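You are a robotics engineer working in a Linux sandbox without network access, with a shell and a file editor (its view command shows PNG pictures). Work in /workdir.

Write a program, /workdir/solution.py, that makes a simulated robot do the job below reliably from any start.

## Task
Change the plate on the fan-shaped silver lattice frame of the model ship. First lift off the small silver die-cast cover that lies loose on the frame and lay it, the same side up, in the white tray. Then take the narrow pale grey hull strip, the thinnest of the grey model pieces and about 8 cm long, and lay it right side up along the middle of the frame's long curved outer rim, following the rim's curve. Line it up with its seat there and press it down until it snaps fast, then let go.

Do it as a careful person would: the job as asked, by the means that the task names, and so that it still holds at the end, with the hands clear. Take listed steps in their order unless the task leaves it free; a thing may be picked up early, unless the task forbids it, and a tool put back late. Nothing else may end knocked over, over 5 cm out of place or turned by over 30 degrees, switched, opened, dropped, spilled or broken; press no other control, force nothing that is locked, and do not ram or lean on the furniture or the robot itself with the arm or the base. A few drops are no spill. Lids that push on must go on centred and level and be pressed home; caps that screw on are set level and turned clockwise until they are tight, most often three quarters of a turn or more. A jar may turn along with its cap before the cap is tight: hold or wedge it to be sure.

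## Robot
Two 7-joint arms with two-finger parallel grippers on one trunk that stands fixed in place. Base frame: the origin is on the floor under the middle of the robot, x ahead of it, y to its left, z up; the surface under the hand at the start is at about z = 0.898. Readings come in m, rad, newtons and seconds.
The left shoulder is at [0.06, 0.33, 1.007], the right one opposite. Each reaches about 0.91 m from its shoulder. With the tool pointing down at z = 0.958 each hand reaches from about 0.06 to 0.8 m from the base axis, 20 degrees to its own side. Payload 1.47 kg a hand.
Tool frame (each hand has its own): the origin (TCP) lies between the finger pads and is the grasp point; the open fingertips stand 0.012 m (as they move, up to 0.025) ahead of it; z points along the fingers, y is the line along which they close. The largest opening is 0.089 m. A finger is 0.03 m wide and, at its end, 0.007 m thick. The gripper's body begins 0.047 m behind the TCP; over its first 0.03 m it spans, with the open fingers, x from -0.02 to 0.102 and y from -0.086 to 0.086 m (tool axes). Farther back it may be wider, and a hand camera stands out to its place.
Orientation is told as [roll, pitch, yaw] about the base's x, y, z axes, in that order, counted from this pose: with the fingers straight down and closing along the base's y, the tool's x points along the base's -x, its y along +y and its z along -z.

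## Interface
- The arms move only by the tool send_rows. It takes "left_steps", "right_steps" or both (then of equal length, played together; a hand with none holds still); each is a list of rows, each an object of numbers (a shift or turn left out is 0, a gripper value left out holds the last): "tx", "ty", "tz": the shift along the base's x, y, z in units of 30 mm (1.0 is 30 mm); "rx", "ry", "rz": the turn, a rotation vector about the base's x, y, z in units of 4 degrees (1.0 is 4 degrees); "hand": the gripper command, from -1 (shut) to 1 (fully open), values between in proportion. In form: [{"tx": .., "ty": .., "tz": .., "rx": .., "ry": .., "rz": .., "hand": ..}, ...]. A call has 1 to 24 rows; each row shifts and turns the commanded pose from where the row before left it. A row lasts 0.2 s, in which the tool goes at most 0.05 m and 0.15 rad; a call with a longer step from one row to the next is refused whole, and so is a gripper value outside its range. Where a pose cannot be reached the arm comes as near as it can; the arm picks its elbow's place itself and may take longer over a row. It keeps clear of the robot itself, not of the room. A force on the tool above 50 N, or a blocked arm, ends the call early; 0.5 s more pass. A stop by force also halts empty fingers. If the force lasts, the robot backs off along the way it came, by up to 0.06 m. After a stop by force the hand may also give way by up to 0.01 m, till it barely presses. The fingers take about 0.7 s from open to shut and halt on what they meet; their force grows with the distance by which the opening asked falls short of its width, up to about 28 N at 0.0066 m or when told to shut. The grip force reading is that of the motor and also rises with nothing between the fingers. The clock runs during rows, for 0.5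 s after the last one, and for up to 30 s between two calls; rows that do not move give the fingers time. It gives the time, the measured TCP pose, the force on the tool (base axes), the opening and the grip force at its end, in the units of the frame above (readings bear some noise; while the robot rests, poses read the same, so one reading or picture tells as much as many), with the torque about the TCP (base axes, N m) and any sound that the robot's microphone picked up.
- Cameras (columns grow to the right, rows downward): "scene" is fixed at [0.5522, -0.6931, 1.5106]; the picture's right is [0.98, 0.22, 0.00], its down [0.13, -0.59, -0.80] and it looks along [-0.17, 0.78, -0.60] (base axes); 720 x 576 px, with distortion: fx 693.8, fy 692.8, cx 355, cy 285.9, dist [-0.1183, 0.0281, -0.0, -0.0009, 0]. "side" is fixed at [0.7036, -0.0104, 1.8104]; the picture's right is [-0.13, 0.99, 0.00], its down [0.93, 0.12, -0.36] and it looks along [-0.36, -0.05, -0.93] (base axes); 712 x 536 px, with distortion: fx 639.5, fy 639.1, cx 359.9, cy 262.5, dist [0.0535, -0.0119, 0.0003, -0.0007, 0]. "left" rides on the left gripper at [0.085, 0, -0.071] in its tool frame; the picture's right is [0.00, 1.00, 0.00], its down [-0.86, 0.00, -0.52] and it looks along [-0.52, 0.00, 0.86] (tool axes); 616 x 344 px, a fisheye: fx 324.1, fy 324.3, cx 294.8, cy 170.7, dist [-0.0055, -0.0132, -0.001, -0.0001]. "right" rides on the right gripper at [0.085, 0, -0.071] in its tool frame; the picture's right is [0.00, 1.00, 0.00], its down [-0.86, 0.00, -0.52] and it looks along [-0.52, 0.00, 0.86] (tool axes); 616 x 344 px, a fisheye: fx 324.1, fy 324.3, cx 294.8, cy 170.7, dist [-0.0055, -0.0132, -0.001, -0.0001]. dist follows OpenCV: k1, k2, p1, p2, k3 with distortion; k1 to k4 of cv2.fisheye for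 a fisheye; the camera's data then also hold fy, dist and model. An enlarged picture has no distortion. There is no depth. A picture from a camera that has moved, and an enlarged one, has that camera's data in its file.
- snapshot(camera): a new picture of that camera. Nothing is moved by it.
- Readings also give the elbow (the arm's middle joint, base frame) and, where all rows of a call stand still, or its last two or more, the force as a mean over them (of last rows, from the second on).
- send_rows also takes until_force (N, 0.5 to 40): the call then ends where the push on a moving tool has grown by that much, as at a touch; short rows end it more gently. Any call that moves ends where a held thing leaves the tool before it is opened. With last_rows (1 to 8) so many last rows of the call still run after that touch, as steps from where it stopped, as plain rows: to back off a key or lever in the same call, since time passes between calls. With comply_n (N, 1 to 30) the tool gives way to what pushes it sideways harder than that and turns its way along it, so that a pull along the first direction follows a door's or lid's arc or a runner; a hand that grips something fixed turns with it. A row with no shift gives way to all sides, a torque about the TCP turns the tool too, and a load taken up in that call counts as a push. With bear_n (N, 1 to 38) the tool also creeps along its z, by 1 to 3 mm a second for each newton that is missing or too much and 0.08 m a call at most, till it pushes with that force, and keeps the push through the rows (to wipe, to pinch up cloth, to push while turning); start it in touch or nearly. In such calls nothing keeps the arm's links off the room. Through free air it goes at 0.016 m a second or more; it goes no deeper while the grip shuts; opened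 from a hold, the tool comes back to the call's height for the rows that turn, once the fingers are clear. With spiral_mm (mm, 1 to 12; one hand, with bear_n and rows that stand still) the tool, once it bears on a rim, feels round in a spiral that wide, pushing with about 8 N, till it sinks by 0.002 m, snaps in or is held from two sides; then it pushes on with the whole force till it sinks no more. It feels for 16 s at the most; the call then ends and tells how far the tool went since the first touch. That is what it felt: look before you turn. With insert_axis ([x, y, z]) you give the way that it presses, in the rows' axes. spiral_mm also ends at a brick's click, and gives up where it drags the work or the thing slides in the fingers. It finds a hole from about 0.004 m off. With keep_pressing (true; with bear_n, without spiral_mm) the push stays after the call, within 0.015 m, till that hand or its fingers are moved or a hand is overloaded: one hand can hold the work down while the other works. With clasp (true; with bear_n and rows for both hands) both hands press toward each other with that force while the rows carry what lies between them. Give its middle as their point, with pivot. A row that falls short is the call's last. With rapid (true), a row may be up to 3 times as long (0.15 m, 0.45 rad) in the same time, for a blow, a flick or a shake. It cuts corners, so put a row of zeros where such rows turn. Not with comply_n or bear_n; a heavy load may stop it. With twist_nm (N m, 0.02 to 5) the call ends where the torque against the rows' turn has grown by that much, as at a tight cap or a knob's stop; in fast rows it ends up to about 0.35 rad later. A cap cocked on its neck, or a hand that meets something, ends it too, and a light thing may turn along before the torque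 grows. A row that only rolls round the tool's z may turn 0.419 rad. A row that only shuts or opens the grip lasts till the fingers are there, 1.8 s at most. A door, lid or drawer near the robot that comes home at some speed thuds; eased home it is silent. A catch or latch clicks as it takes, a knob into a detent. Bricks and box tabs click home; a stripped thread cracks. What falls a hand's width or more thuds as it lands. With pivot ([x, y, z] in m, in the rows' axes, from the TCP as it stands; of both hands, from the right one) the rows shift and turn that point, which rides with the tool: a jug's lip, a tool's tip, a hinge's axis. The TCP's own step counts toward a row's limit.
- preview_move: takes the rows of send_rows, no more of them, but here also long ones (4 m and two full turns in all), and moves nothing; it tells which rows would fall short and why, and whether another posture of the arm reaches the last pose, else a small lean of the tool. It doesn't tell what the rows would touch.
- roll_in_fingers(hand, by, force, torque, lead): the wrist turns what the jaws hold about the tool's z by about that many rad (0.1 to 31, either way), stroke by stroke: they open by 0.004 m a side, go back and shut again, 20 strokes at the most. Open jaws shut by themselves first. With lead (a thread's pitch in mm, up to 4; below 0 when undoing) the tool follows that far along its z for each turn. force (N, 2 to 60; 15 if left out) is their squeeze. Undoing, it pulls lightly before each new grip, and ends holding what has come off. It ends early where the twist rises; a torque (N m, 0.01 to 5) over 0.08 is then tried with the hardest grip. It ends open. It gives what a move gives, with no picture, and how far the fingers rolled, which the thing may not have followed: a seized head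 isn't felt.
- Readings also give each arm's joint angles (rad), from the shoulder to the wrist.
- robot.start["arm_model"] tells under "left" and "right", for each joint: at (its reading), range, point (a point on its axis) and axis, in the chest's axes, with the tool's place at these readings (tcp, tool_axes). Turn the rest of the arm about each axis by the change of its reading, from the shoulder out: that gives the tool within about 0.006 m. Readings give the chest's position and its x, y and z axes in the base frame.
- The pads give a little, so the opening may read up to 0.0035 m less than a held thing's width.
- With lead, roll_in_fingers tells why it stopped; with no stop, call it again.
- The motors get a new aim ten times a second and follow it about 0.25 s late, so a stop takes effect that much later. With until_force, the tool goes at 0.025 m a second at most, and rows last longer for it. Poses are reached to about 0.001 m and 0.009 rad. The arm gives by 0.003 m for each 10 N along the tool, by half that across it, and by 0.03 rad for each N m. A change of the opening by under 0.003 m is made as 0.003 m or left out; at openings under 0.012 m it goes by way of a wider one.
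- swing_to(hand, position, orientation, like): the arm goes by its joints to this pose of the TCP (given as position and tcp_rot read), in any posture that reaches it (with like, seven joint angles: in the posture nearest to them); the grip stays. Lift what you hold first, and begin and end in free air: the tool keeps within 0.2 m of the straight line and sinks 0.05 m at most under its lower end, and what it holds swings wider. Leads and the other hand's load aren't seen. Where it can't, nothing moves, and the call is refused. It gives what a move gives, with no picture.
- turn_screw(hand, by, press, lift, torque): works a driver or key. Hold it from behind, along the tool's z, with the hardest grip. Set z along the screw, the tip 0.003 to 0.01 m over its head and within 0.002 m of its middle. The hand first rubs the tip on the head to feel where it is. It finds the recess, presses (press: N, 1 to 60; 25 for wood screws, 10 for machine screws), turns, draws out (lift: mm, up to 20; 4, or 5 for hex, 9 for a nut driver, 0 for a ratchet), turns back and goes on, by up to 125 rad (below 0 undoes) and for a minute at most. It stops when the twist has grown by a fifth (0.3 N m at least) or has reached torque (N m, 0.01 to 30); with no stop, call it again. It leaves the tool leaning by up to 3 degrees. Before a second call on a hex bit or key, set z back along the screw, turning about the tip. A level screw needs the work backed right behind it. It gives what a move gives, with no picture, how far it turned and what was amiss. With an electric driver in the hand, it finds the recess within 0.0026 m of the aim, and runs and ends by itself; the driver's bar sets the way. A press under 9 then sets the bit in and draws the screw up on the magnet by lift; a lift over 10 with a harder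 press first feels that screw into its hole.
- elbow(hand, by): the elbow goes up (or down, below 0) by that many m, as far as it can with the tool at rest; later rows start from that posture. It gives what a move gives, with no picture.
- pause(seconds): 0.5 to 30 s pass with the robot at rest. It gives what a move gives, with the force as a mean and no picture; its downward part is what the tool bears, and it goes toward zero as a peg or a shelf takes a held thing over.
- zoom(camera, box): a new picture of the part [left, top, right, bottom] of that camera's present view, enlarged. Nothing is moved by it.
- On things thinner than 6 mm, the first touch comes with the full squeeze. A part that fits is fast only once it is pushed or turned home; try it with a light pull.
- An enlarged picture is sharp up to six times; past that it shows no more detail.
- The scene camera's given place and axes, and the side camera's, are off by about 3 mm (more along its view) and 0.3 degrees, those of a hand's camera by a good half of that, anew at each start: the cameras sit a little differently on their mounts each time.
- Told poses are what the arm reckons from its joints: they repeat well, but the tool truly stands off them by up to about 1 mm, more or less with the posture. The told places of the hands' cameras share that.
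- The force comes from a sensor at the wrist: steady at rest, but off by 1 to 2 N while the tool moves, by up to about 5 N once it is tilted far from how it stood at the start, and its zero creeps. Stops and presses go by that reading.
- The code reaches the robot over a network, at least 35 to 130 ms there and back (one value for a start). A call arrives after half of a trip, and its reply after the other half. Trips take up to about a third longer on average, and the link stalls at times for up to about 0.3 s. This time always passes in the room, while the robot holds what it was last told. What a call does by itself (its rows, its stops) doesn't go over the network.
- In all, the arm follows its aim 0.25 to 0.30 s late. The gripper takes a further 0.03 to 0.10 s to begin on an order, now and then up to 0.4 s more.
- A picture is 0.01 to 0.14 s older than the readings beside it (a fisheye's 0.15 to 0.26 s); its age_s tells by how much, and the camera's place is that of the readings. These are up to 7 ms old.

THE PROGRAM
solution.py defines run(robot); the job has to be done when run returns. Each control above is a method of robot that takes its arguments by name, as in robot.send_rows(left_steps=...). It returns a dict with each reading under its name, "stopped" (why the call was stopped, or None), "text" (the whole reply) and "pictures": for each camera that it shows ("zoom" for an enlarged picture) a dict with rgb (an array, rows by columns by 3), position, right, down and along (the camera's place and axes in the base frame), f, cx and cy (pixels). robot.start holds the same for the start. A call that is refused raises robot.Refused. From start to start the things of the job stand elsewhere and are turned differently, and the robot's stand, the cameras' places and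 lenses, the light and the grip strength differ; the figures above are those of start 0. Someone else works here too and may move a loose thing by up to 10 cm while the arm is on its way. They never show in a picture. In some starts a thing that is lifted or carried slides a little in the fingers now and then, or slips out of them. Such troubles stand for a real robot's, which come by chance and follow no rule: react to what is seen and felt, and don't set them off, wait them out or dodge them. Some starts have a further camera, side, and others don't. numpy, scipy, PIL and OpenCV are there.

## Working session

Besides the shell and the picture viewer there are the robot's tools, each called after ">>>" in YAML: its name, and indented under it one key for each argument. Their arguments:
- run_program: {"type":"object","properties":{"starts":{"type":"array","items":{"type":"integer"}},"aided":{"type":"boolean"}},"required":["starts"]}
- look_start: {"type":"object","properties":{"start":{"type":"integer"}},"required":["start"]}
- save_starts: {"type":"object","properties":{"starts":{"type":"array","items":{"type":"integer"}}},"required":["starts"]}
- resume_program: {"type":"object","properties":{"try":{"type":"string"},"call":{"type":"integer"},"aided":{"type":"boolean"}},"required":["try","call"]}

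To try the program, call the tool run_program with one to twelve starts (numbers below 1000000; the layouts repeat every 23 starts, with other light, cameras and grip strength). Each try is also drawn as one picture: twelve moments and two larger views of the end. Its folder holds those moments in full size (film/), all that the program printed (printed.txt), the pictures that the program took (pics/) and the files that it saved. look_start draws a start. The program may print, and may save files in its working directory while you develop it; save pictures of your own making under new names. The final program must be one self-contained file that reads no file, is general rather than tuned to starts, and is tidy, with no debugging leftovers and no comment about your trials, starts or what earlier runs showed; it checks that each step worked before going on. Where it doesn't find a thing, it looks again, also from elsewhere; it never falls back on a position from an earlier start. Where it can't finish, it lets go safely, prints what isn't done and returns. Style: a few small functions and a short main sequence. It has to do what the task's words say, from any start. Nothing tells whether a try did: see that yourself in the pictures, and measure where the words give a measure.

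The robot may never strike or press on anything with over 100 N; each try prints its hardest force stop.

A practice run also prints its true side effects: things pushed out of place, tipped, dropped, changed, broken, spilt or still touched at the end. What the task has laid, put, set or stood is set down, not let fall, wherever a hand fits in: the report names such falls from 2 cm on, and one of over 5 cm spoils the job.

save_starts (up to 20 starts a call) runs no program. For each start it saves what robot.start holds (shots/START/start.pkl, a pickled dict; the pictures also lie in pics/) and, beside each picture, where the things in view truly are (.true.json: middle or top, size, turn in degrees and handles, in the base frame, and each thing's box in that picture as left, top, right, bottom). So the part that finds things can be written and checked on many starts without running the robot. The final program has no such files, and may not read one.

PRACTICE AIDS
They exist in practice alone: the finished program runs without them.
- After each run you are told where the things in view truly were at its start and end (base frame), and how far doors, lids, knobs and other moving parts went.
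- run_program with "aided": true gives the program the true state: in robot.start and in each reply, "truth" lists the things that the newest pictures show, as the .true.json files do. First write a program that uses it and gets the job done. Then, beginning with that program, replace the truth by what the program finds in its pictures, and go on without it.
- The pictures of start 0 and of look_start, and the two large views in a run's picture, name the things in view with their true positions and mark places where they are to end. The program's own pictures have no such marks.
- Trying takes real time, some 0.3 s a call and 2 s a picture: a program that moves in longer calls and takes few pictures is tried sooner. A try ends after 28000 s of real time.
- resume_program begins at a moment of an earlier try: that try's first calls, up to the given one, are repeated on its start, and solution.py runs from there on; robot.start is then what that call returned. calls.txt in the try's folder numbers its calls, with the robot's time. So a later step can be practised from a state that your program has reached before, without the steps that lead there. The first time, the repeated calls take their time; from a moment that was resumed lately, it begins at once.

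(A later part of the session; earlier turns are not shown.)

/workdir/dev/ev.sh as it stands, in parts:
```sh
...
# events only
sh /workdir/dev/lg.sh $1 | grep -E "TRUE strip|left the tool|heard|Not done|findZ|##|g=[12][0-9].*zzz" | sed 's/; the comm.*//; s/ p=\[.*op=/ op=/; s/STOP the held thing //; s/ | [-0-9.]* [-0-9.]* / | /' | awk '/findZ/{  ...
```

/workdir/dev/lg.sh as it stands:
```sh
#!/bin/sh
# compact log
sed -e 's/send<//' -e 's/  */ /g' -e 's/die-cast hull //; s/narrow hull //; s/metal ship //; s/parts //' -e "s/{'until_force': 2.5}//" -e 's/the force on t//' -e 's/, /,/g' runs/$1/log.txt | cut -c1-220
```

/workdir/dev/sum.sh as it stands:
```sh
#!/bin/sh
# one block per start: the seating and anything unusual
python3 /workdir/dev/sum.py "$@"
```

>>> run_program:
  starts: [1,7,30,48]
  aided: true

```text
start 1: the program ran to its end; ended at 165 s after 117 calls; force stops 0; side effects: none; picture: runs/061_start1/film.png
truly, at the start (base frame, m): die-cast hull cover middle [0.513, -0.051, 0.912], turned -90.0 degrees; parts tray top [0.72, 0.0, 0.903], turned -90.0 degrees; metal ship frame middle [0.482, -0.05, 0.903], turned -90.0 degrees; narrow hull strip middle [0.449, 0.198, 0.899], turned -90.0 degrees; starboard frame screw middle [0.401, -0.094, 0.913], turned to -0.0 degrees (shut 0.0, open 3240.0); phone middle [0.695, 0.293, 0.906], turned -96.0 degrees; tweezers middle [0.696, 0.13, 0.905], turned -21.0 degrees; tweezers leg middle [0.691, 0.138, 0.905], turned to -0.0 degrees (shut 0.0, open 5.0); strip of black tape middle [0.649, -0.161, 0.9], turned -90.0 degrees; cable clip middle [0.657, 0.405, 0.906], turned -62.0 degrees; remote number 9 key middle [0.751, 0.21, 0.917], slid to -0.0 (shut 0.0, open 0.001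); remote number 8 key middle [0.754, 0.22, 0.917], slid to -0.0 (shut 0.0, open 0.001); remote number 7 key middle [0.757, 0.231, 0.917], slid to -0.0 (shut 0.0, open 0.001); remote number 6 key middle [0.761, 0.207, 0.917], slid to -0.0 (shut 0.0, open 0.001); remote number 5 key middle [0.764, 0.217, 0.917], slid to -0.0 (shut 0.0, open 0.001); remote number 4 key middle [0.767, 0.227, 0.917], slid to -0.0 (shut 0.0, open 0.001)
truly, at the end (base frame, m): die-cast hull cover middle [0.714, -0.01, 0.909], turned 92.0 degrees; parts tray top [0.72, 0.0, 0.903], turned -90.0 degrees; metal ship frame middle [0.481, -0.049, 0.903], turned -90.0 degrees; bridge deck middle [0.448, 0.713, 0.907], turned -90.0 degrees; model holder stand middle [0.66, -0.442, 0.93], turned -90.0 degrees; pipette middle [0.643, 0.508, 0.905], turned 8.0 degrees; black pigment tub middle [0.634, -0.589, 0.922], turned -90.0 degrees; white charging plug middle [0.627, 0.569, 0.9], turned 180.0 degrees; cable clip middle [0.657, 0.405, 0.906], turned -62.0 degrees; work light key middle [0.673, 0.543, 0.936], slid to -0.0 (shut 0.0, open 0.001); mixing cup middle [0.681, 0.49, 0.92], turned -50.0 degrees; starboard frame screw middle [0.401, -0.094, 0.913], turned to 0.0 degrees (shut 0.0, open 3240.0); hand drill grip middle [0.697, -0.441, 0.914], turned -86.0 degrees
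truly, parts that move: starboard frame screw turns from 0 (shut) to 3240 (open) degrees: -0 at the start, -0 to -0 on the way, 0 at the end; tweezers leg turns from 0 (shut) to 5 (open) degrees: -0 at the start, -0 to -0 on the way, -0 at the end; remote number 9 key slides from 0 (shut) to 1 (open) mm: -0 at the start, -0 to -0 on the way, -0 at the end; remote number 8 key slides from 0 (shut) to 1 (open) mm: -0 at the start, -0 to -0 on the way, -0 at the end; remote number 7 key slides from 0 (shut) to 1 (open) mm: -0 at the start, -0 to -0 on the way, -0 at the end; remote number 6 key slides from 0 (shut) to 1 (open) mm: -0 at the start, -0 to -0 on the way, -0 at the end; remote number 5 key slides from 0 (shut) to 1 (open) mm: -0 at the start, -0 to -0 on the way, -0 at the end; remote number 4 key slides from 0 (shut) to 1 (open) mm: -0 at the start, -0 to -0 on the way, -0 at the end
slips 2

start 7: the program ran to its end; ended at 106 s after 75 calls; force stops 0; side effects: none; picture: runs/061_start7/film.png
truly, at the start (base frame, m): die-cast hull cover middle [0.319, -0.151, 0.912], turned -90.0 degrees; parts tray top [0.62, -0.1, 0.903], turned -90.0 degrees; metal ship frame middle [0.288, -0.15, 0.903], turned -90.0 degrees; starboard frame screw middle [0.207, -0.194, 0.913], turned to -0.0 degrees (shut 0.0, open 3240.0); narrow hull strip middle [0.349, 0.098, 0.899], turned -90.0 degrees; strip of black tape middle [0.549, -0.261, 0.9], turned -90.0 degrees; port frame screw middle [0.207, -0.106, 0.913], turned to -0.0 degrees (shut 0.0, open 3240.0); nipper handle middle [0.611, -0.277, 0.904], turned to -0.0 degrees (shut 0.0, open 16.0); computer mouse middle [0.611, -0.387, 0.918], turned -78.0 degrees; tweezers leg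 middle [0.591, 0.038, 0.905], turned to -0.0 degrees (shut 0.0, open 5.0); tweezers middle [0.596, 0.03, 0.905], turned -21.0 degrees; phone middle [0.595, 0.193, 0.906], turned -96.0 degrees; window insert middle [0.599, -0.452, 0.901], turned -19.0 degrees; sprue nippers middle [0.657, -0.28, 0.904], turned -106.0 degrees; window insert middle [0.609, -0.453, 0.901], turned -7.0 degrees; model holder stand middle [0.56, -0.542, 0.93], turned -90.0 degrees
truly, at the end (base frame, m): die-cast hull cover middle [0.619, -0.096, 0.909], turned -91.0 degrees; parts tray top [0.62, -0.1, 0.903], turned -90.0 degrees; metal ship frame middle [0.288, -0.15, 0.903], turned -90.0 degrees; bridge deck middle [0.348, 0.613, 0.907], turned -90.0 degrees; white charging plug middle [0.527, 0.469, 0.9], turned 180.0 degrees; work light key middle [0.573, 0.443, 0.936], slid to -0.0 (shut 0.0, open 0.001); model holder stand middle [0.56, -0.542, 0.93], turned -90.0 degrees; pipette middle [0.543, 0.408, 0.905], turned 8.0 degrees; mixing cup middle [0.581, 0.39, 0.92], turned -50.0 degrees; pocket work light middle [0.593, 0.438, 0.915], turned -90.0 degrees; work light dimmer key middle [0.617, 0.443, 0.936], slid to -0.0 (shut 0.0, open 0.001); cable clip middle [0.557, 0.305, 0.906], turned -62.0 degrees; window insert middle [0.599, -0.452, 0.901], turned -19.0 degrees; hand drill grip middle [0.597, -0.541, 0.914], turned -86.0 degrees; water bottle cap middle [0.35, 0.81, 1.051], turned -90.0 degrees; pink sanding stick middle [0.601, -0.485, 0.902], turned -28.0 degrees
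truly, parts that move: starboard frame screw turns from 0 (shut) to 3240 (open) degrees: -0 at the start, -0 to -0 on the way, 0 at the end; port frame screw turns from 0 (shut) to 3240 (open) degrees: -0 at the start, -0 to -0 on the way, 0 at the end; nipper handle turns from 0 (shut) to 16 (open) degrees: -0 at the start, -0 to -0 on the way, -0 at the end; tweezers leg turns from 0 (shut) to 5 (open) degrees: -0 at the start, -0 to -0 on the way, -0 at the end; work light key slides from 0 (shut) to 1 (open) mm: -0 at the start, -0 to -0 on the way, -0 at the end; work light dimmer key slides from 0 (shut) to 1 (open) mm: -0 at the start, -0 to -0 on the way, -0 at the end; remote number 9 key slides from 0 (shut) to 1 (open) mm: -0 at the start, -0 to -0 on the way, -0 at the end; remote number 6 key slides from 0 (shut) to 1 (open) mm: -0 at the start, -0 to -0 on the way, -0 at the end
slips 0

start 30: the program ran to its end; ended at 213 s after 135 calls; force stops 0; side effects: none; picture: runs/061_start30/film.png
truly, at the start (base frame, m): die-cast hull cover middle [0.319, -0.151, 0.912], turned -90.0 degrees; parts tray top [0.62, -0.1, 0.903], turned -90.0 degrees; metal ship frame middle [0.288, -0.15, 0.903], turned -90.0 degrees; starboard frame screw middle [0.207, -0.194, 0.913], turned to -0.0 degrees (shut 0.0, open 3240.0); port frame screw middle [0.207, -0.106, 0.913], turned to -0.0 degrees (shut 0.0, open 3240.0); narrow hull strip middle [0.349, 0.098, 0.899], turned -90.0 degrees; strip of black tape middle [0.549, -0.261, 0.9], turned -90.0 degrees; tweezers middle [0.596, 0.03, 0.905], turned -21.0 degrees; tweezers leg middle [0.591, 0.038, 0.905], turned to -0.0 degrees (shut 0.0, open 5.0); phone middle [0.595, 0.193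, 0.906], turned -96.0 degrees; nipper handle middle [0.611, -0.277, 0.904], turned to -0.0 degrees (shut 0.0, open 16.0); remote number 9 key middle [0.651, 0.11, 0.917], slid to -0.0 (shut 0.0, open 0.001); parts tray middle [0.62, -0.1, 0.91], turned -90.0 degrees; remote number 8 key middle [0.654, 0.12, 0.917], slid to -0.0 (shut 0.0, open 0.001); remote number 7 key middle [0.657, 0.131, 0.917], slid to -0.0 (shut 0.0, open 0.001); cable clip middle [0.557, 0.305, 0.906], turned -62.0 degrees
truly, at the end (base frame, m): die-cast hull cover middle [0.622, -0.099, 0.909], turned 89.0 degrees; parts tray top [0.62, -0.1, 0.903], turned -90.0 degrees; metal ship frame middle [0.288, -0.149, 0.903], turned -91.0 degrees; bridge deck middle [0.348, 0.613, 0.907], turned -90.0 degrees; white charging plug middle [0.527, 0.469, 0.9], turned 180.0 degrees; work light key middle [0.573, 0.443, 0.936], slid to -0.0 (shut 0.0, open 0.001); pipette middle [0.543, 0.408, 0.905], turned 8.0 degrees; model holder stand middle [0.56, -0.542, 0.93], turned -90.0 degrees; mixing cup middle [0.581, 0.39, 0.92], turned -50.0 degrees; pocket work light middle [0.593, 0.438, 0.915], turned -90.0 degrees; cable clip middle [0.557, 0.305, 0.906], turned -62.0 degrees; small camera middle [0.607, 0.544, 0.922], turned -148.0 degrees; hand drill grip middle [0.597, -0.541, 0.914], turned -86.0 degrees; pink sanding stick middle [0.601, -0.485, 0.902], turned -28.0 degrees; computer mouse middle [0.611, -0.387, 0.918], turned -78.0 degrees; starboard frame screw middle [0.208, -0.193, 0.913], turned to 0.0 degrees (shut 0.0, open 3240.0)
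truly, parts that move: starboard frame screw turns from 0 (shut) to 3240 (open) degrees: -0 at the start, -0 to -0 on the way, 0 at the end; port frame screw turns from 0 (shut) to 3240 (open) degrees: -0 at the start, -0 to -0 on the way, 0 at the end; tweezers leg turns from 0 (shut) to 5 (open) degrees: -0 at the start, -0 to -0 on the way, -0 at the end; nipper handle turns from 0 (shut) to 16 (open) degrees: -0 at the start, -0 to -0 on the way, -0 at the end; remote number 9 key slides from 0 (shut) to 1 (open) mm: -0 at the start, -0 to -0 on the way, -0 at the end; remote number 8 key slides from 0 (shut) to 1 (open) mm: -0 at the start, -0 to -0 on the way, -0 at the end; remote number 7 key slides from 0 (shut) to 1 (open) mm: -0 at the start, -0 to -0 on the way, -0 at the end; work light key slides from 0 (shut) to 1 (open) mm: -0 at the start, -0 to -0 on the way, -0 at the end
slips 1

start 48: the program ran to its end; ended at 273 s after 205 calls; force stops 0; side effects: none; picture: runs/061_start48/film.png
truly, at the start (base frame, m): die-cast hull cover middle [0.421, -0.193, 0.912], turned -90.0 degrees; parts tray top [0.67, -0.05, 0.903], turned -90.0 degrees; metal ship frame middle [0.39, -0.192, 0.903], turned -90.0 degrees; narrow hull strip middle [0.399, 0.148, 0.899], turned -90.0 degrees; tweezers middle [0.646, 0.08, 0.905], turned -21.0 degrees; tweezers leg middle [0.641, 0.088, 0.905], turned to -0.0 degrees (shut 0.0, open 5.0); strip of black tape middle [0.599, -0.211, 0.9], turned -90.0 degrees; phone middle [0.645, 0.243, 0.906], turned -96.0 degrees; remote number 9 key middle [0.701, 0.16, 0.917], slid to -0.0 (shut 0.0, open 0.001); remote number 8 key middle [0.704, 0.17, 0.917], slid to -0.0 (shut 0.0, open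 0.001); remote number 7 key middle [0.707, 0.181, 0.917], slid to -0.0 (shut 0.0, open 0.001); remote number 6 key middle [0.711, 0.157, 0.917], slid to -0.0 (shut 0.0, open 0.001); cable clip middle [0.607, 0.355, 0.906], turned -62.0 degrees; nipper handle middle [0.661, -0.227, 0.904], turned to -0.0 degrees (shut 0.0, open 16.0); measuring cup middle [0.714, 0.11, 0.916], turned -90.0 degrees; remote number 5 key middle [0.714, 0.167, 0.917], slid to -0.0 (shut 0.0, open 0.001)
truly, at the end (base frame, m): die-cast hull cover middle [0.668, -0.054, 0.909], turned -92.0 degrees; parts tray top [0.67, -0.05, 0.903], turned -90.0 degrees; metal ship frame middle [0.389, -0.192, 0.903], turned -90.0 degrees; bridge deck middle [0.398, 0.663, 0.907], turned -90.0 degrees; model holder stand middle [0.61, -0.492, 0.93], turned -90.0 degrees; pipette middle [0.593, 0.458, 0.905], turned 8.0 degrees; white charging plug middle [0.577, 0.519, 0.9], turned 180.0 degrees; work light key middle [0.623, 0.493, 0.936], slid to -0.0 (shut 0.0, open 0.001); mixing cup middle [0.631, 0.44, 0.92], turned -50.0 degrees; cable clip middle [0.607, 0.355, 0.906], turned -62.0 degrees; narrow hull strip middle [0.475, -0.194, 0.909], turned -89.0 degrees; black pigment tub middle [0.584, -0.639, 0.922], turned -90.0 degrees; pocket work light middle [0.643, 0.488, 0.915], turned -90.0 degrees; hand drill grip middle [0.647, -0.491, 0.914], turned -86.0 degrees; work light dimmer key middle [0.667, 0.493, 0.936], slid to -0.0 (shut 0.0, open 0.001); pink sanding stick middle [0.651, -0.435, 0.902], turned -28.0 degrees
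truly, parts that move: tweezers leg turns from 0 (shut) to 5 (open) degrees: -0 at the start, -0 to -0 on the way, -0 at the end; remote number 9 key slides from 0 (shut) to 1 (open) mm: -0 at the start, -0 to -0 on the way, -0 at the end; remote number 8 key slides from 0 (shut) to 1 (open) mm: -0 at the start, -0 to -0 on the way, -0 at the end; remote number 7 key slides from 0 (shut) to 1 (open) mm: -0 at the start, -0 to -0 on the way, -0 at the end; remote number 6 key slides from 0 (shut) to 1 (open) mm: -0 at the start, -0 to -0 on the way, -0 at the end; nipper handle turns from 0 (shut) to 16 (open) degrees: -0 at the start, -0 to -0 on the way, -0 at the end; remote number 5 key slides from 0 (shut) to 1 (open) mm: -0 at the start, -0 to -0 on the way, -0 at the end; work light key slides from 0 (shut) to 1 (open) mm: -0 at the start, -0 to -0 on the way, -0 at the end
slips 5
```

```bash
cd /workdir && sh dev/sum.sh 061; for s in 1 30 48; do echo "== $s"; sh dev/lg.sh 061_start$s | grep -E "TRUE (strip|cover)|left the tool|heard|Not done" | sed 's/; the comm.*//; s/ rot=.*op=/ op=/; s/STOP the held thing //' | cut -c1-90; done
```

```text
061_start1 calls 117 t 164.6 snap ['12'] in 6 grips ['25.2', '25.2', '9.5', '9.5'] fits ['0.60', '0.92', '0.95'] slips ['17:send<follow', '69:send<follow']
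      cover:[0.714,-0.01,0.909],92.0,0 tray:[0.72,0.0],-90.0 frame:[0.481,-0.049,0.903],-90.0,0 strip:[0.567,-0.05,0.909],-90.0,0
061_start7 calls 75 t 106.3 snap ['-'] in 1 grips ['25.2', '9.6'] fits ['0.66', '0.99', '0.99']
      cover:[0.619,-0.096,0.909],-91.0,0 tray:[0.62,-0.1],-90.0 frame:[0.288,-0.15,0.903],-90.0,0 strip:[0.374,-0.152,0.909],-91.0,0
061_start30 calls 135 t 213.1 snap ['12'] in 1 grips ['25.2', '9.6', '9.2', '8.1', '9.6'] fits ['0.63', '0.99', '1.00'] slips ['47:send<follow']
      cover:[0.622,-0.099,0.909],89.0,0 tray:[0.62,-0.1],-90.0 frame:[0.288,-0.149,0.903],-91.0,0 strip:[0.374,-0.152,0.909],-91.0,0
061_start48 calls 205 t 272.6 snap ['12'] in 5 grips ['25.3', '25.3', '25.3', '26.8', '24.9', '9.7', '9.1', '9.7'] fits ['0.61', '0.63', '0.92', '0.98'] slips ['15:send<follow', '36:send<follow', '57:send<follow', '79:send<follow', '136:send<follow']
      cover:[0.668,-0.054,0.909],-92.0,0 tray:[0.67,-0.05],-90.0 frame:[0.389,-0.192,0.903],-90.0,0 strip:[0.475,-0.194,0.909],-89.0,0
== 1
 TRUE cover ([0.513,-0.051,0.912],-90.0,0)
 TRUE strip ([0.449,0.198,0.899],-90.0,0)
 TRUE cover ([0.511,-0.051,0.912],-92.0,0)
 TRUE cover ([0.512,-0.051,0.927],-92.0,0)
 TRUE cover ([0.603,-0.029,0.926],-2.0,1)
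 TRUE cover ([0.603,-0.029,0.937],-2.0,1)
 17 29.8 R follow n=5 p=[698.3,-8.7,967.5] op=18.0 g=0 left the tool
 TRUE cover ([0.633,-0.023,0.917],-3.0,18)
 TRUE cover ([0.631,-0.025,0.916],-2.0,18)
 TRUE cover ([0.63,-0.027,0.916],-2.0,18)
 TRUE cover ([0.629,-0.027,0.916],-2.0,18)
 TRUE cover ([0.629,-0.027,0.916],-2.0,17)
 TRUE cover ([0.629,-0.028,0.916],-2.0,17)
 TRUE cover ([0.628,-0.028,0.916],-2.0,17)
 TRUE cover ([0.628,-0.026,0.916],-4.0,17)
 TRUE cover ([0.628,-0.026,0.947],-4.0,17)
 TRUE cover ([0.707,0.003,0.954],1.0,31)
 TRUE cover ([0.712,-0.011,0.957],92.0,17)
 TRUE cover ([0.712,-0.011,0.932],92.0,18)
 TRUE cover ([0.712,-0.012,0.922],92.0,18)
 TRUE cover ([0.714,-0.01,0.909],92.0,0)
 TRUE strip ([0.448,0.199,0.899],-91.0,0)
 69 107.2 L follow n=5 p=[446.6,201.9,936.5] op=5.4 g=0 left the tool
 TRUE strip ([0.451,0.198,0.899],-89.0,0)
 TRUE strip ([0.451,0.198,0.899],-90.0,0)
 TRUE strip ([0.45,0.198,0.918],-90.0,0)
 TRUE strip ([0.538,-0.056,0.918],-91.0,0)
 TRUE strip ([0.568,-0.051,0.916],-89.0,0)
 TRUE strip ([0.568,-0.051,0.91],-89.0,0)
 TRUE strip ([0.568,-0.051,0.91],-90.0,0)
 TRUE strip ([0.568,-0.051,0.909],-90.0,0)
 TRUE strip ([0.567,-0.05,0.909],-90.0,0)
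110 156.7 L work_in n=3 {'bear_n': 12} p=[566.6,-45.8,934.0] op=0.0 g=22 {'heard': 'snap'}
== 30
 TRUE cover ([0.319,-0.151,0.912],-90.0,0)
 TRUE strip ([0.349,0.098,0.899],-90.0,0)
 TRUE cover ([0.318,-0.151,0.912],-92.0,0)
 TRUE cover ([0.318,-0.151,0.927],-92.0,0)
 TRUE cover ([0.512,-0.119,0.925],179.0,1)
 TRUE cover ([0.512,-0.118,0.937],179.0,1)
 TRUE cover ([0.626,-0.098,0.937],178.0,1)
 TRUE cover ([0.622,-0.099,0.937],89.0,1)
 TRUE cover ([0.622,-0.099,0.912],89.0,1)
 TRUE cover ([0.622,-0.099,0.91],89.0,0)
 TRUE cover ([0.622,-0.099,0.909],89.0,0)
 TRUE strip ([0.352,0.098,0.899],-92.0,3)
 TRUE strip ([0.35,0.098,0.916],-90.0,8)
 47 77.7 R follow n=13 p=[348.1,19.5,940.8] op=5.6 g=0 left the tool
 TRUE strip ([0.372,0.068,0.899],-90.0,178)
 TRUE strip ([0.373,0.068,0.899],-89.0,177)
 TRUE strip ([0.373,0.068,0.918],-89.0,178)
 TRUE strip ([0.261,-0.065,0.917],114.0,178)
 TRUE strip ([0.261,-0.065,0.908],114.0,177)
 TRUE strip ([0.261,-0.065,0.907],114.0,167)
 TRUE strip ([0.261,-0.066,0.907],118.0,167)
 TRUE strip ([0.262,-0.065,0.917],118.0,166)
 TRUE strip ([0.355,0.115,0.917],95.0,167)
 TRUE strip ([0.354,0.088,0.91],-92.0,22)
 TRUE strip ([0.354,0.086,0.899],-92.0,0)
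 TRUE strip ([0.353,0.086,0.899],-93.0,0)
 TRUE strip ([0.353,0.085,0.918],-93.0,0)
 TRUE strip ([0.344,-0.152,0.918],-91.0,1)
 TRUE strip ([0.345,-0.152,0.918],-91.0,1)
 TRUE strip ([0.375,-0.152,0.916],-91.0,0)
 TRUE strip ([0.374,-0.152,0.91],-91.0,0)
 TRUE strip ([0.375,-0.152,0.91],-91.0,0)
 TRUE strip ([0.374,-0.152,0.91],-91.0,0)
 TRUE strip ([0.375,-0.152,0.91],-91.0,0)
128 205.6 R work_in n=3 {'bear_n': 12} p=[373.5,-145.7,934.1] op=0.0 g=18 {'heard': 'snap'
 TRUE strip ([0.374,-0.152,0.909],-91.0,0)
== 48
 TRUE cover ([0.421,-0.193,0.912],-90.0,0)
 TRUE strip ([0.399,0.148,0.899],-90.0,0)
 TRUE cover ([0.42,-0.193,0.912],-91.0,0)
 TRUE cover ([0.42,-0.193,0.926],-91.0,0)
 15 26.1 R follow n=12 p=[470.6,-166.6,948.4] op=18.4 g=0 left the tool
 TRUE cover ([0.444,-0.18,0.911],-84.0,11)
 TRUE cover ([0.444,-0.18,0.911],-84.0,10)
 TRUE cover ([0.444,-0.179,0.91],-84.0,10)
 TRUE cover ([0.444,-0.178,0.91],-84.0,10)
 TRUE cover ([0.445,-0.179,0.911],-87.0,10)
 TRUE cover ([0.445,-0.179,0.925],-87.0,10)
 36 49.8 R follow n=11 p=[502.0,-151.4,948.3] op=18.4 g=0 left the tool
 TRUE cover ([0.46,-0.168,0.913],-64.0,2)
 TRUE cover ([0.461,-0.168,0.913],-65.0,2)
 TRUE cover ([0.461,-0.167,0.913],-65.0,2)
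 TRUE cover ([0.462,-0.167,0.913],-64.0,2)
 TRUE cover ([0.461,-0.167,0.928],-64.0,2)
 57 73.7 R follow n=8 p=[545.7,-123.1,947.5] op=18.1 g=0 left the tool
 TRUE cover ([0.511,-0.141,0.907],-46.0,14)
 TRUE cover ([0.511,-0.14,0.907],-47.0,13)
 TRUE cover ([0.511,-0.14,0.921],-47.0,13)
 79 100.7 R follow n=6 p=[539.2,-122.3,939.2] op=18.4 g=0 left the tool
 TRUE cover ([0.524,-0.137,0.903],-23.0,0)
 TRUE cover ([0.525,-0.136,0.903],-23.0,0)
 TRUE cover ([0.524,-0.136,0.917],-23.0,0)
 TRUE cover ([0.559,-0.115,0.917],-1.0,0)
 TRUE cover ([0.559,-0.115,0.937],-1.0,0)
 TRUE cover ([0.673,-0.048,0.936],-1.0,1)
 TRUE cover ([0.668,-0.053,0.938],-91.0,2)
 TRUE cover ([0.668,-0.053,0.914],-92.0,2)
 TRUE cover ([0.668,-0.054,0.91],-92.0,1)
 TRUE cover ([0.668,-0.054,0.909],-92.0,0)
 TRUE strip ([0.399,0.149,0.899],-91.0,0)
 TRUE strip ([0.399,0.148,0.918],-91.0,0)
 TRUE strip ([0.441,-0.19,0.918],-91.0,0)
136 182.2 R follow n=4 p=[475.3,-188.4,940.0] op=6.5 g=0 left the tool
 TRUE strip ([0.451,-0.189,0.908],-86.0,19)
 TRUE strip ([0.451,-0.189,0.926],-86.0,19)
 TRUE strip ([0.401,0.13,0.926],-90.0,19)
 TRUE strip ([0.401,0.131,0.908],-90.0,19)
 TRUE strip ([0.403,0.13,0.899],-86.0,0)
 TRUE strip ([0.403,0.13,0.899],-87.0,0)
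 TRUE strip ([0.403,0.13,0.918],-87.0,0)
 TRUE strip ([0.443,-0.197,0.918],-91.0,1)
 TRUE strip ([0.476,-0.194,0.916],-90.0,0)
 TRUE strip ([0.476,-0.194,0.91],-90.0,0)
 TRUE strip ([0.476,-0.194,0.91],-89.0,0)
198 265.2 R work_in n=3 {'bear_n': 12} p=[473.1,-188.7,934.2] op=0.0 g=22 {'heard': 'snap'
 TRUE strip ([0.475,-0.194,0.909],-89.0,0)
```

```bash
cd /workdir && sh dev/lg.sh 061_start7 | tail -42 | cut -c1-170
```

```text
 51 78.5 R open n=1 p=[348.5,105.5,922.7] rot=[-0.2,0.2,-89.7] F=[0.8,0.3,0.6] op=9.6 g=19 
 TRUE strip ([0.349,0.099,0.899],-91.0,0)
 52 80.2 R follow n=5 p=[348.4,105.0,941.2] rot=[-0.2,0.2,-89.7] F=[0.0,0.3,-0.2] op=9.6 g=20 
 TRUE strip ([0.349,0.098,0.918],-91.0,0)
 53 83.4 R follow n=13 p=[344.5,-144.6,942.4] rot=[-0.2,0.0,-89.7] F=[0.4,0.2,0.0] op=9.6 g=15 
 TRUE strip ([0.345,-0.152,0.919],-90.0,0)
 54 snapshot {'camera': 'right'}
 TRUE strip ([0.345,-0.151,0.919],-90.0,0)
 fit frame (380.3 -146.8 907.5 | 0.00 0.00 0.12) -> (379.3 -146.8 908.4 | -0.14 0.07 -0.07) 0.60
 55 zoom {'camera': 'right','box': [167,176,427,306]}
 fit seat (376.8 -144.9 909.9 | 0.00 0.00 -0.07) -> (376.8 -145.9 909.5 | 0.00 -0.00 0.33) 1.00
 fit strip (346.9 -145.4 921.5 | -0.23 0.06 0.05) -> (348.3 -145.9 921.5 | -0.23 0.06 -0.52) 0.66
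 56 85.0 R follow n=3 p=[373.1,-144.4,940.5] rot=[0.1,-0.2,-88.7] F=[0.3,0.3,0.1] op=9.6 g=16 
 TRUE strip ([0.374,-0.151,0.917],-89.0,0)
 57 87.6 R touch_down n=13  p=[373.3,-144.1,933.6] rot=[0.1,-0.2,-88.7] F=[0.1,0.0,0.9] op=9.6 g=15 STOP  
 TRUE strip ([0.374,-0.151,0.91],-89.0,0)
 58 88.9 R touch_down n=6  p=[373.3,-144.0,933.6] rot=[0.1,-0.2,-88.7] F=[0.2,0.1,1.1] op=9.6 g=16 STOP  
 59 89.9 R open n=1 p=[373.2,-144.0,933.5] rot=[0.1,-0.2,-88.7] F=[0.3,0.2,0.1] op=18.8 g=0 
 TRUE strip ([0.374,-0.151,0.91],-90.0,0)
 60 91.3 R follow n=4 p=[373.4,-144.5,948.3] rot=[0.1,-0.1,-88.7] F=[0.3,0.2,0.0] op=18.8 g=0 
 61 92.2 R follow n=1 p=[373.5,-144.0,983.7] rot=[0.2,-0.1,-88.7] F=[-0.2,0.4,-0.1] op=18.8 g=0 
 62 snapshot {'camera': 'right'}
 fit frame (379.3 -146.8 908.4 | -0.14 0.07 -0.07) -> (379.8 -146.2 909.0 | -0.19 0.11 0.02) 0.73
 63 zoom {'camera': 'right','box': [178,111,419,231]}
 fit strip (377.3 -144.3 912.0 | -0.19 0.11 0.02) -> (377.2 -146.1 912.0 | -0.19 0.11 0.32) 0.99
 64 93.4 R open n=1 p=[373.6,-144.2,983.2] rot=[0.1,-0.2,-88.7] F=[0.0,0.4,0.0] op=0.0 g=22 
 65 94.6 R follow n=3 p=[372.5,-145.1,939.3] rot=[0.0,-0.2,-88.7] F=[-0.2,0.1,-0.2] op=0.0 g=22 
 66 96.6 R touch_down n=12  p=[372.5,-144.7,935.7] rot=[0.1,-0.2,-88.7] F=[0.1,0.1,0.7] op=0.0 g=22 STOP  
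 67 97.9 R touch_down n=8  p=[372.7,-145.1,935.5] rot=[0.1,-0.2,-88.7] F=[0.3,0.2,0.5] op=0.0 g=22 STOP  {'heard': 'snap'}
 TRUE strip ([0.373,-0.152,0.909],-91.0,2)
 68 99.1 R work_in n=3 {'bear_n': 12} p=[372.9,-145.0,934.2] rot=[0.4,-0.1,-88.7] F=[-0.8,-2.0,12.3] op=0.0 g=22 
 TRUE strip ([0.374,-0.151,0.909],-91.0,0)
 69 100.2 R follow n=2 p=[371.5,-145.2,977.3] rot=[0.2,-0.1,-88.7] F=[0.0,0.1,-0.2] op=0.0 g=22 
 TRUE strip ([0.374,-0.152,0.909],-91.0,0)
 70 101.0 R follow n=1 p=[371.5,-145.1,982.6] rot=[0.1,-0.1,-88.7] F=[0.4,0.5,0.1] op=0.0 g=22 
 71 102.0 R open n=1 p=[371.6,-145.1,982.5] rot=[0.1,-0.1,-89.2] F=[0.5,0.3,-0.1] op=24.0 g=0 
 72 snapshot {'camera': 'right'}
 fit frame (379.3 -146.8 908.4 | -0.14 0.07 -0.07) -> (379.4 -146.7 908.3 | -0.09 0.12 0.01) 0.73
 73 zoom {'camera': 'right','box': [180,110,422,231]}
 fit strip (376.9 -144.8 911.3 | -0.09 0.12 0.01) -> (377.1 -146.0 911.3 | -0.09 0.12 -1.13) 0.99
 74 103.2 R follow n=2 p=[371.2,-145.7,1049.2] rot=[0.2,0.0,-89.2] F=[0.7,0.1,0.4] op=24.0 g=0 
 75 106.3 R follow n=12 p=[330.8,-450.3,1167.3] rot=[-0.1,-0.2,0.1] F=[0.2,0.4,-0.1] op=24.0 g=0 
```

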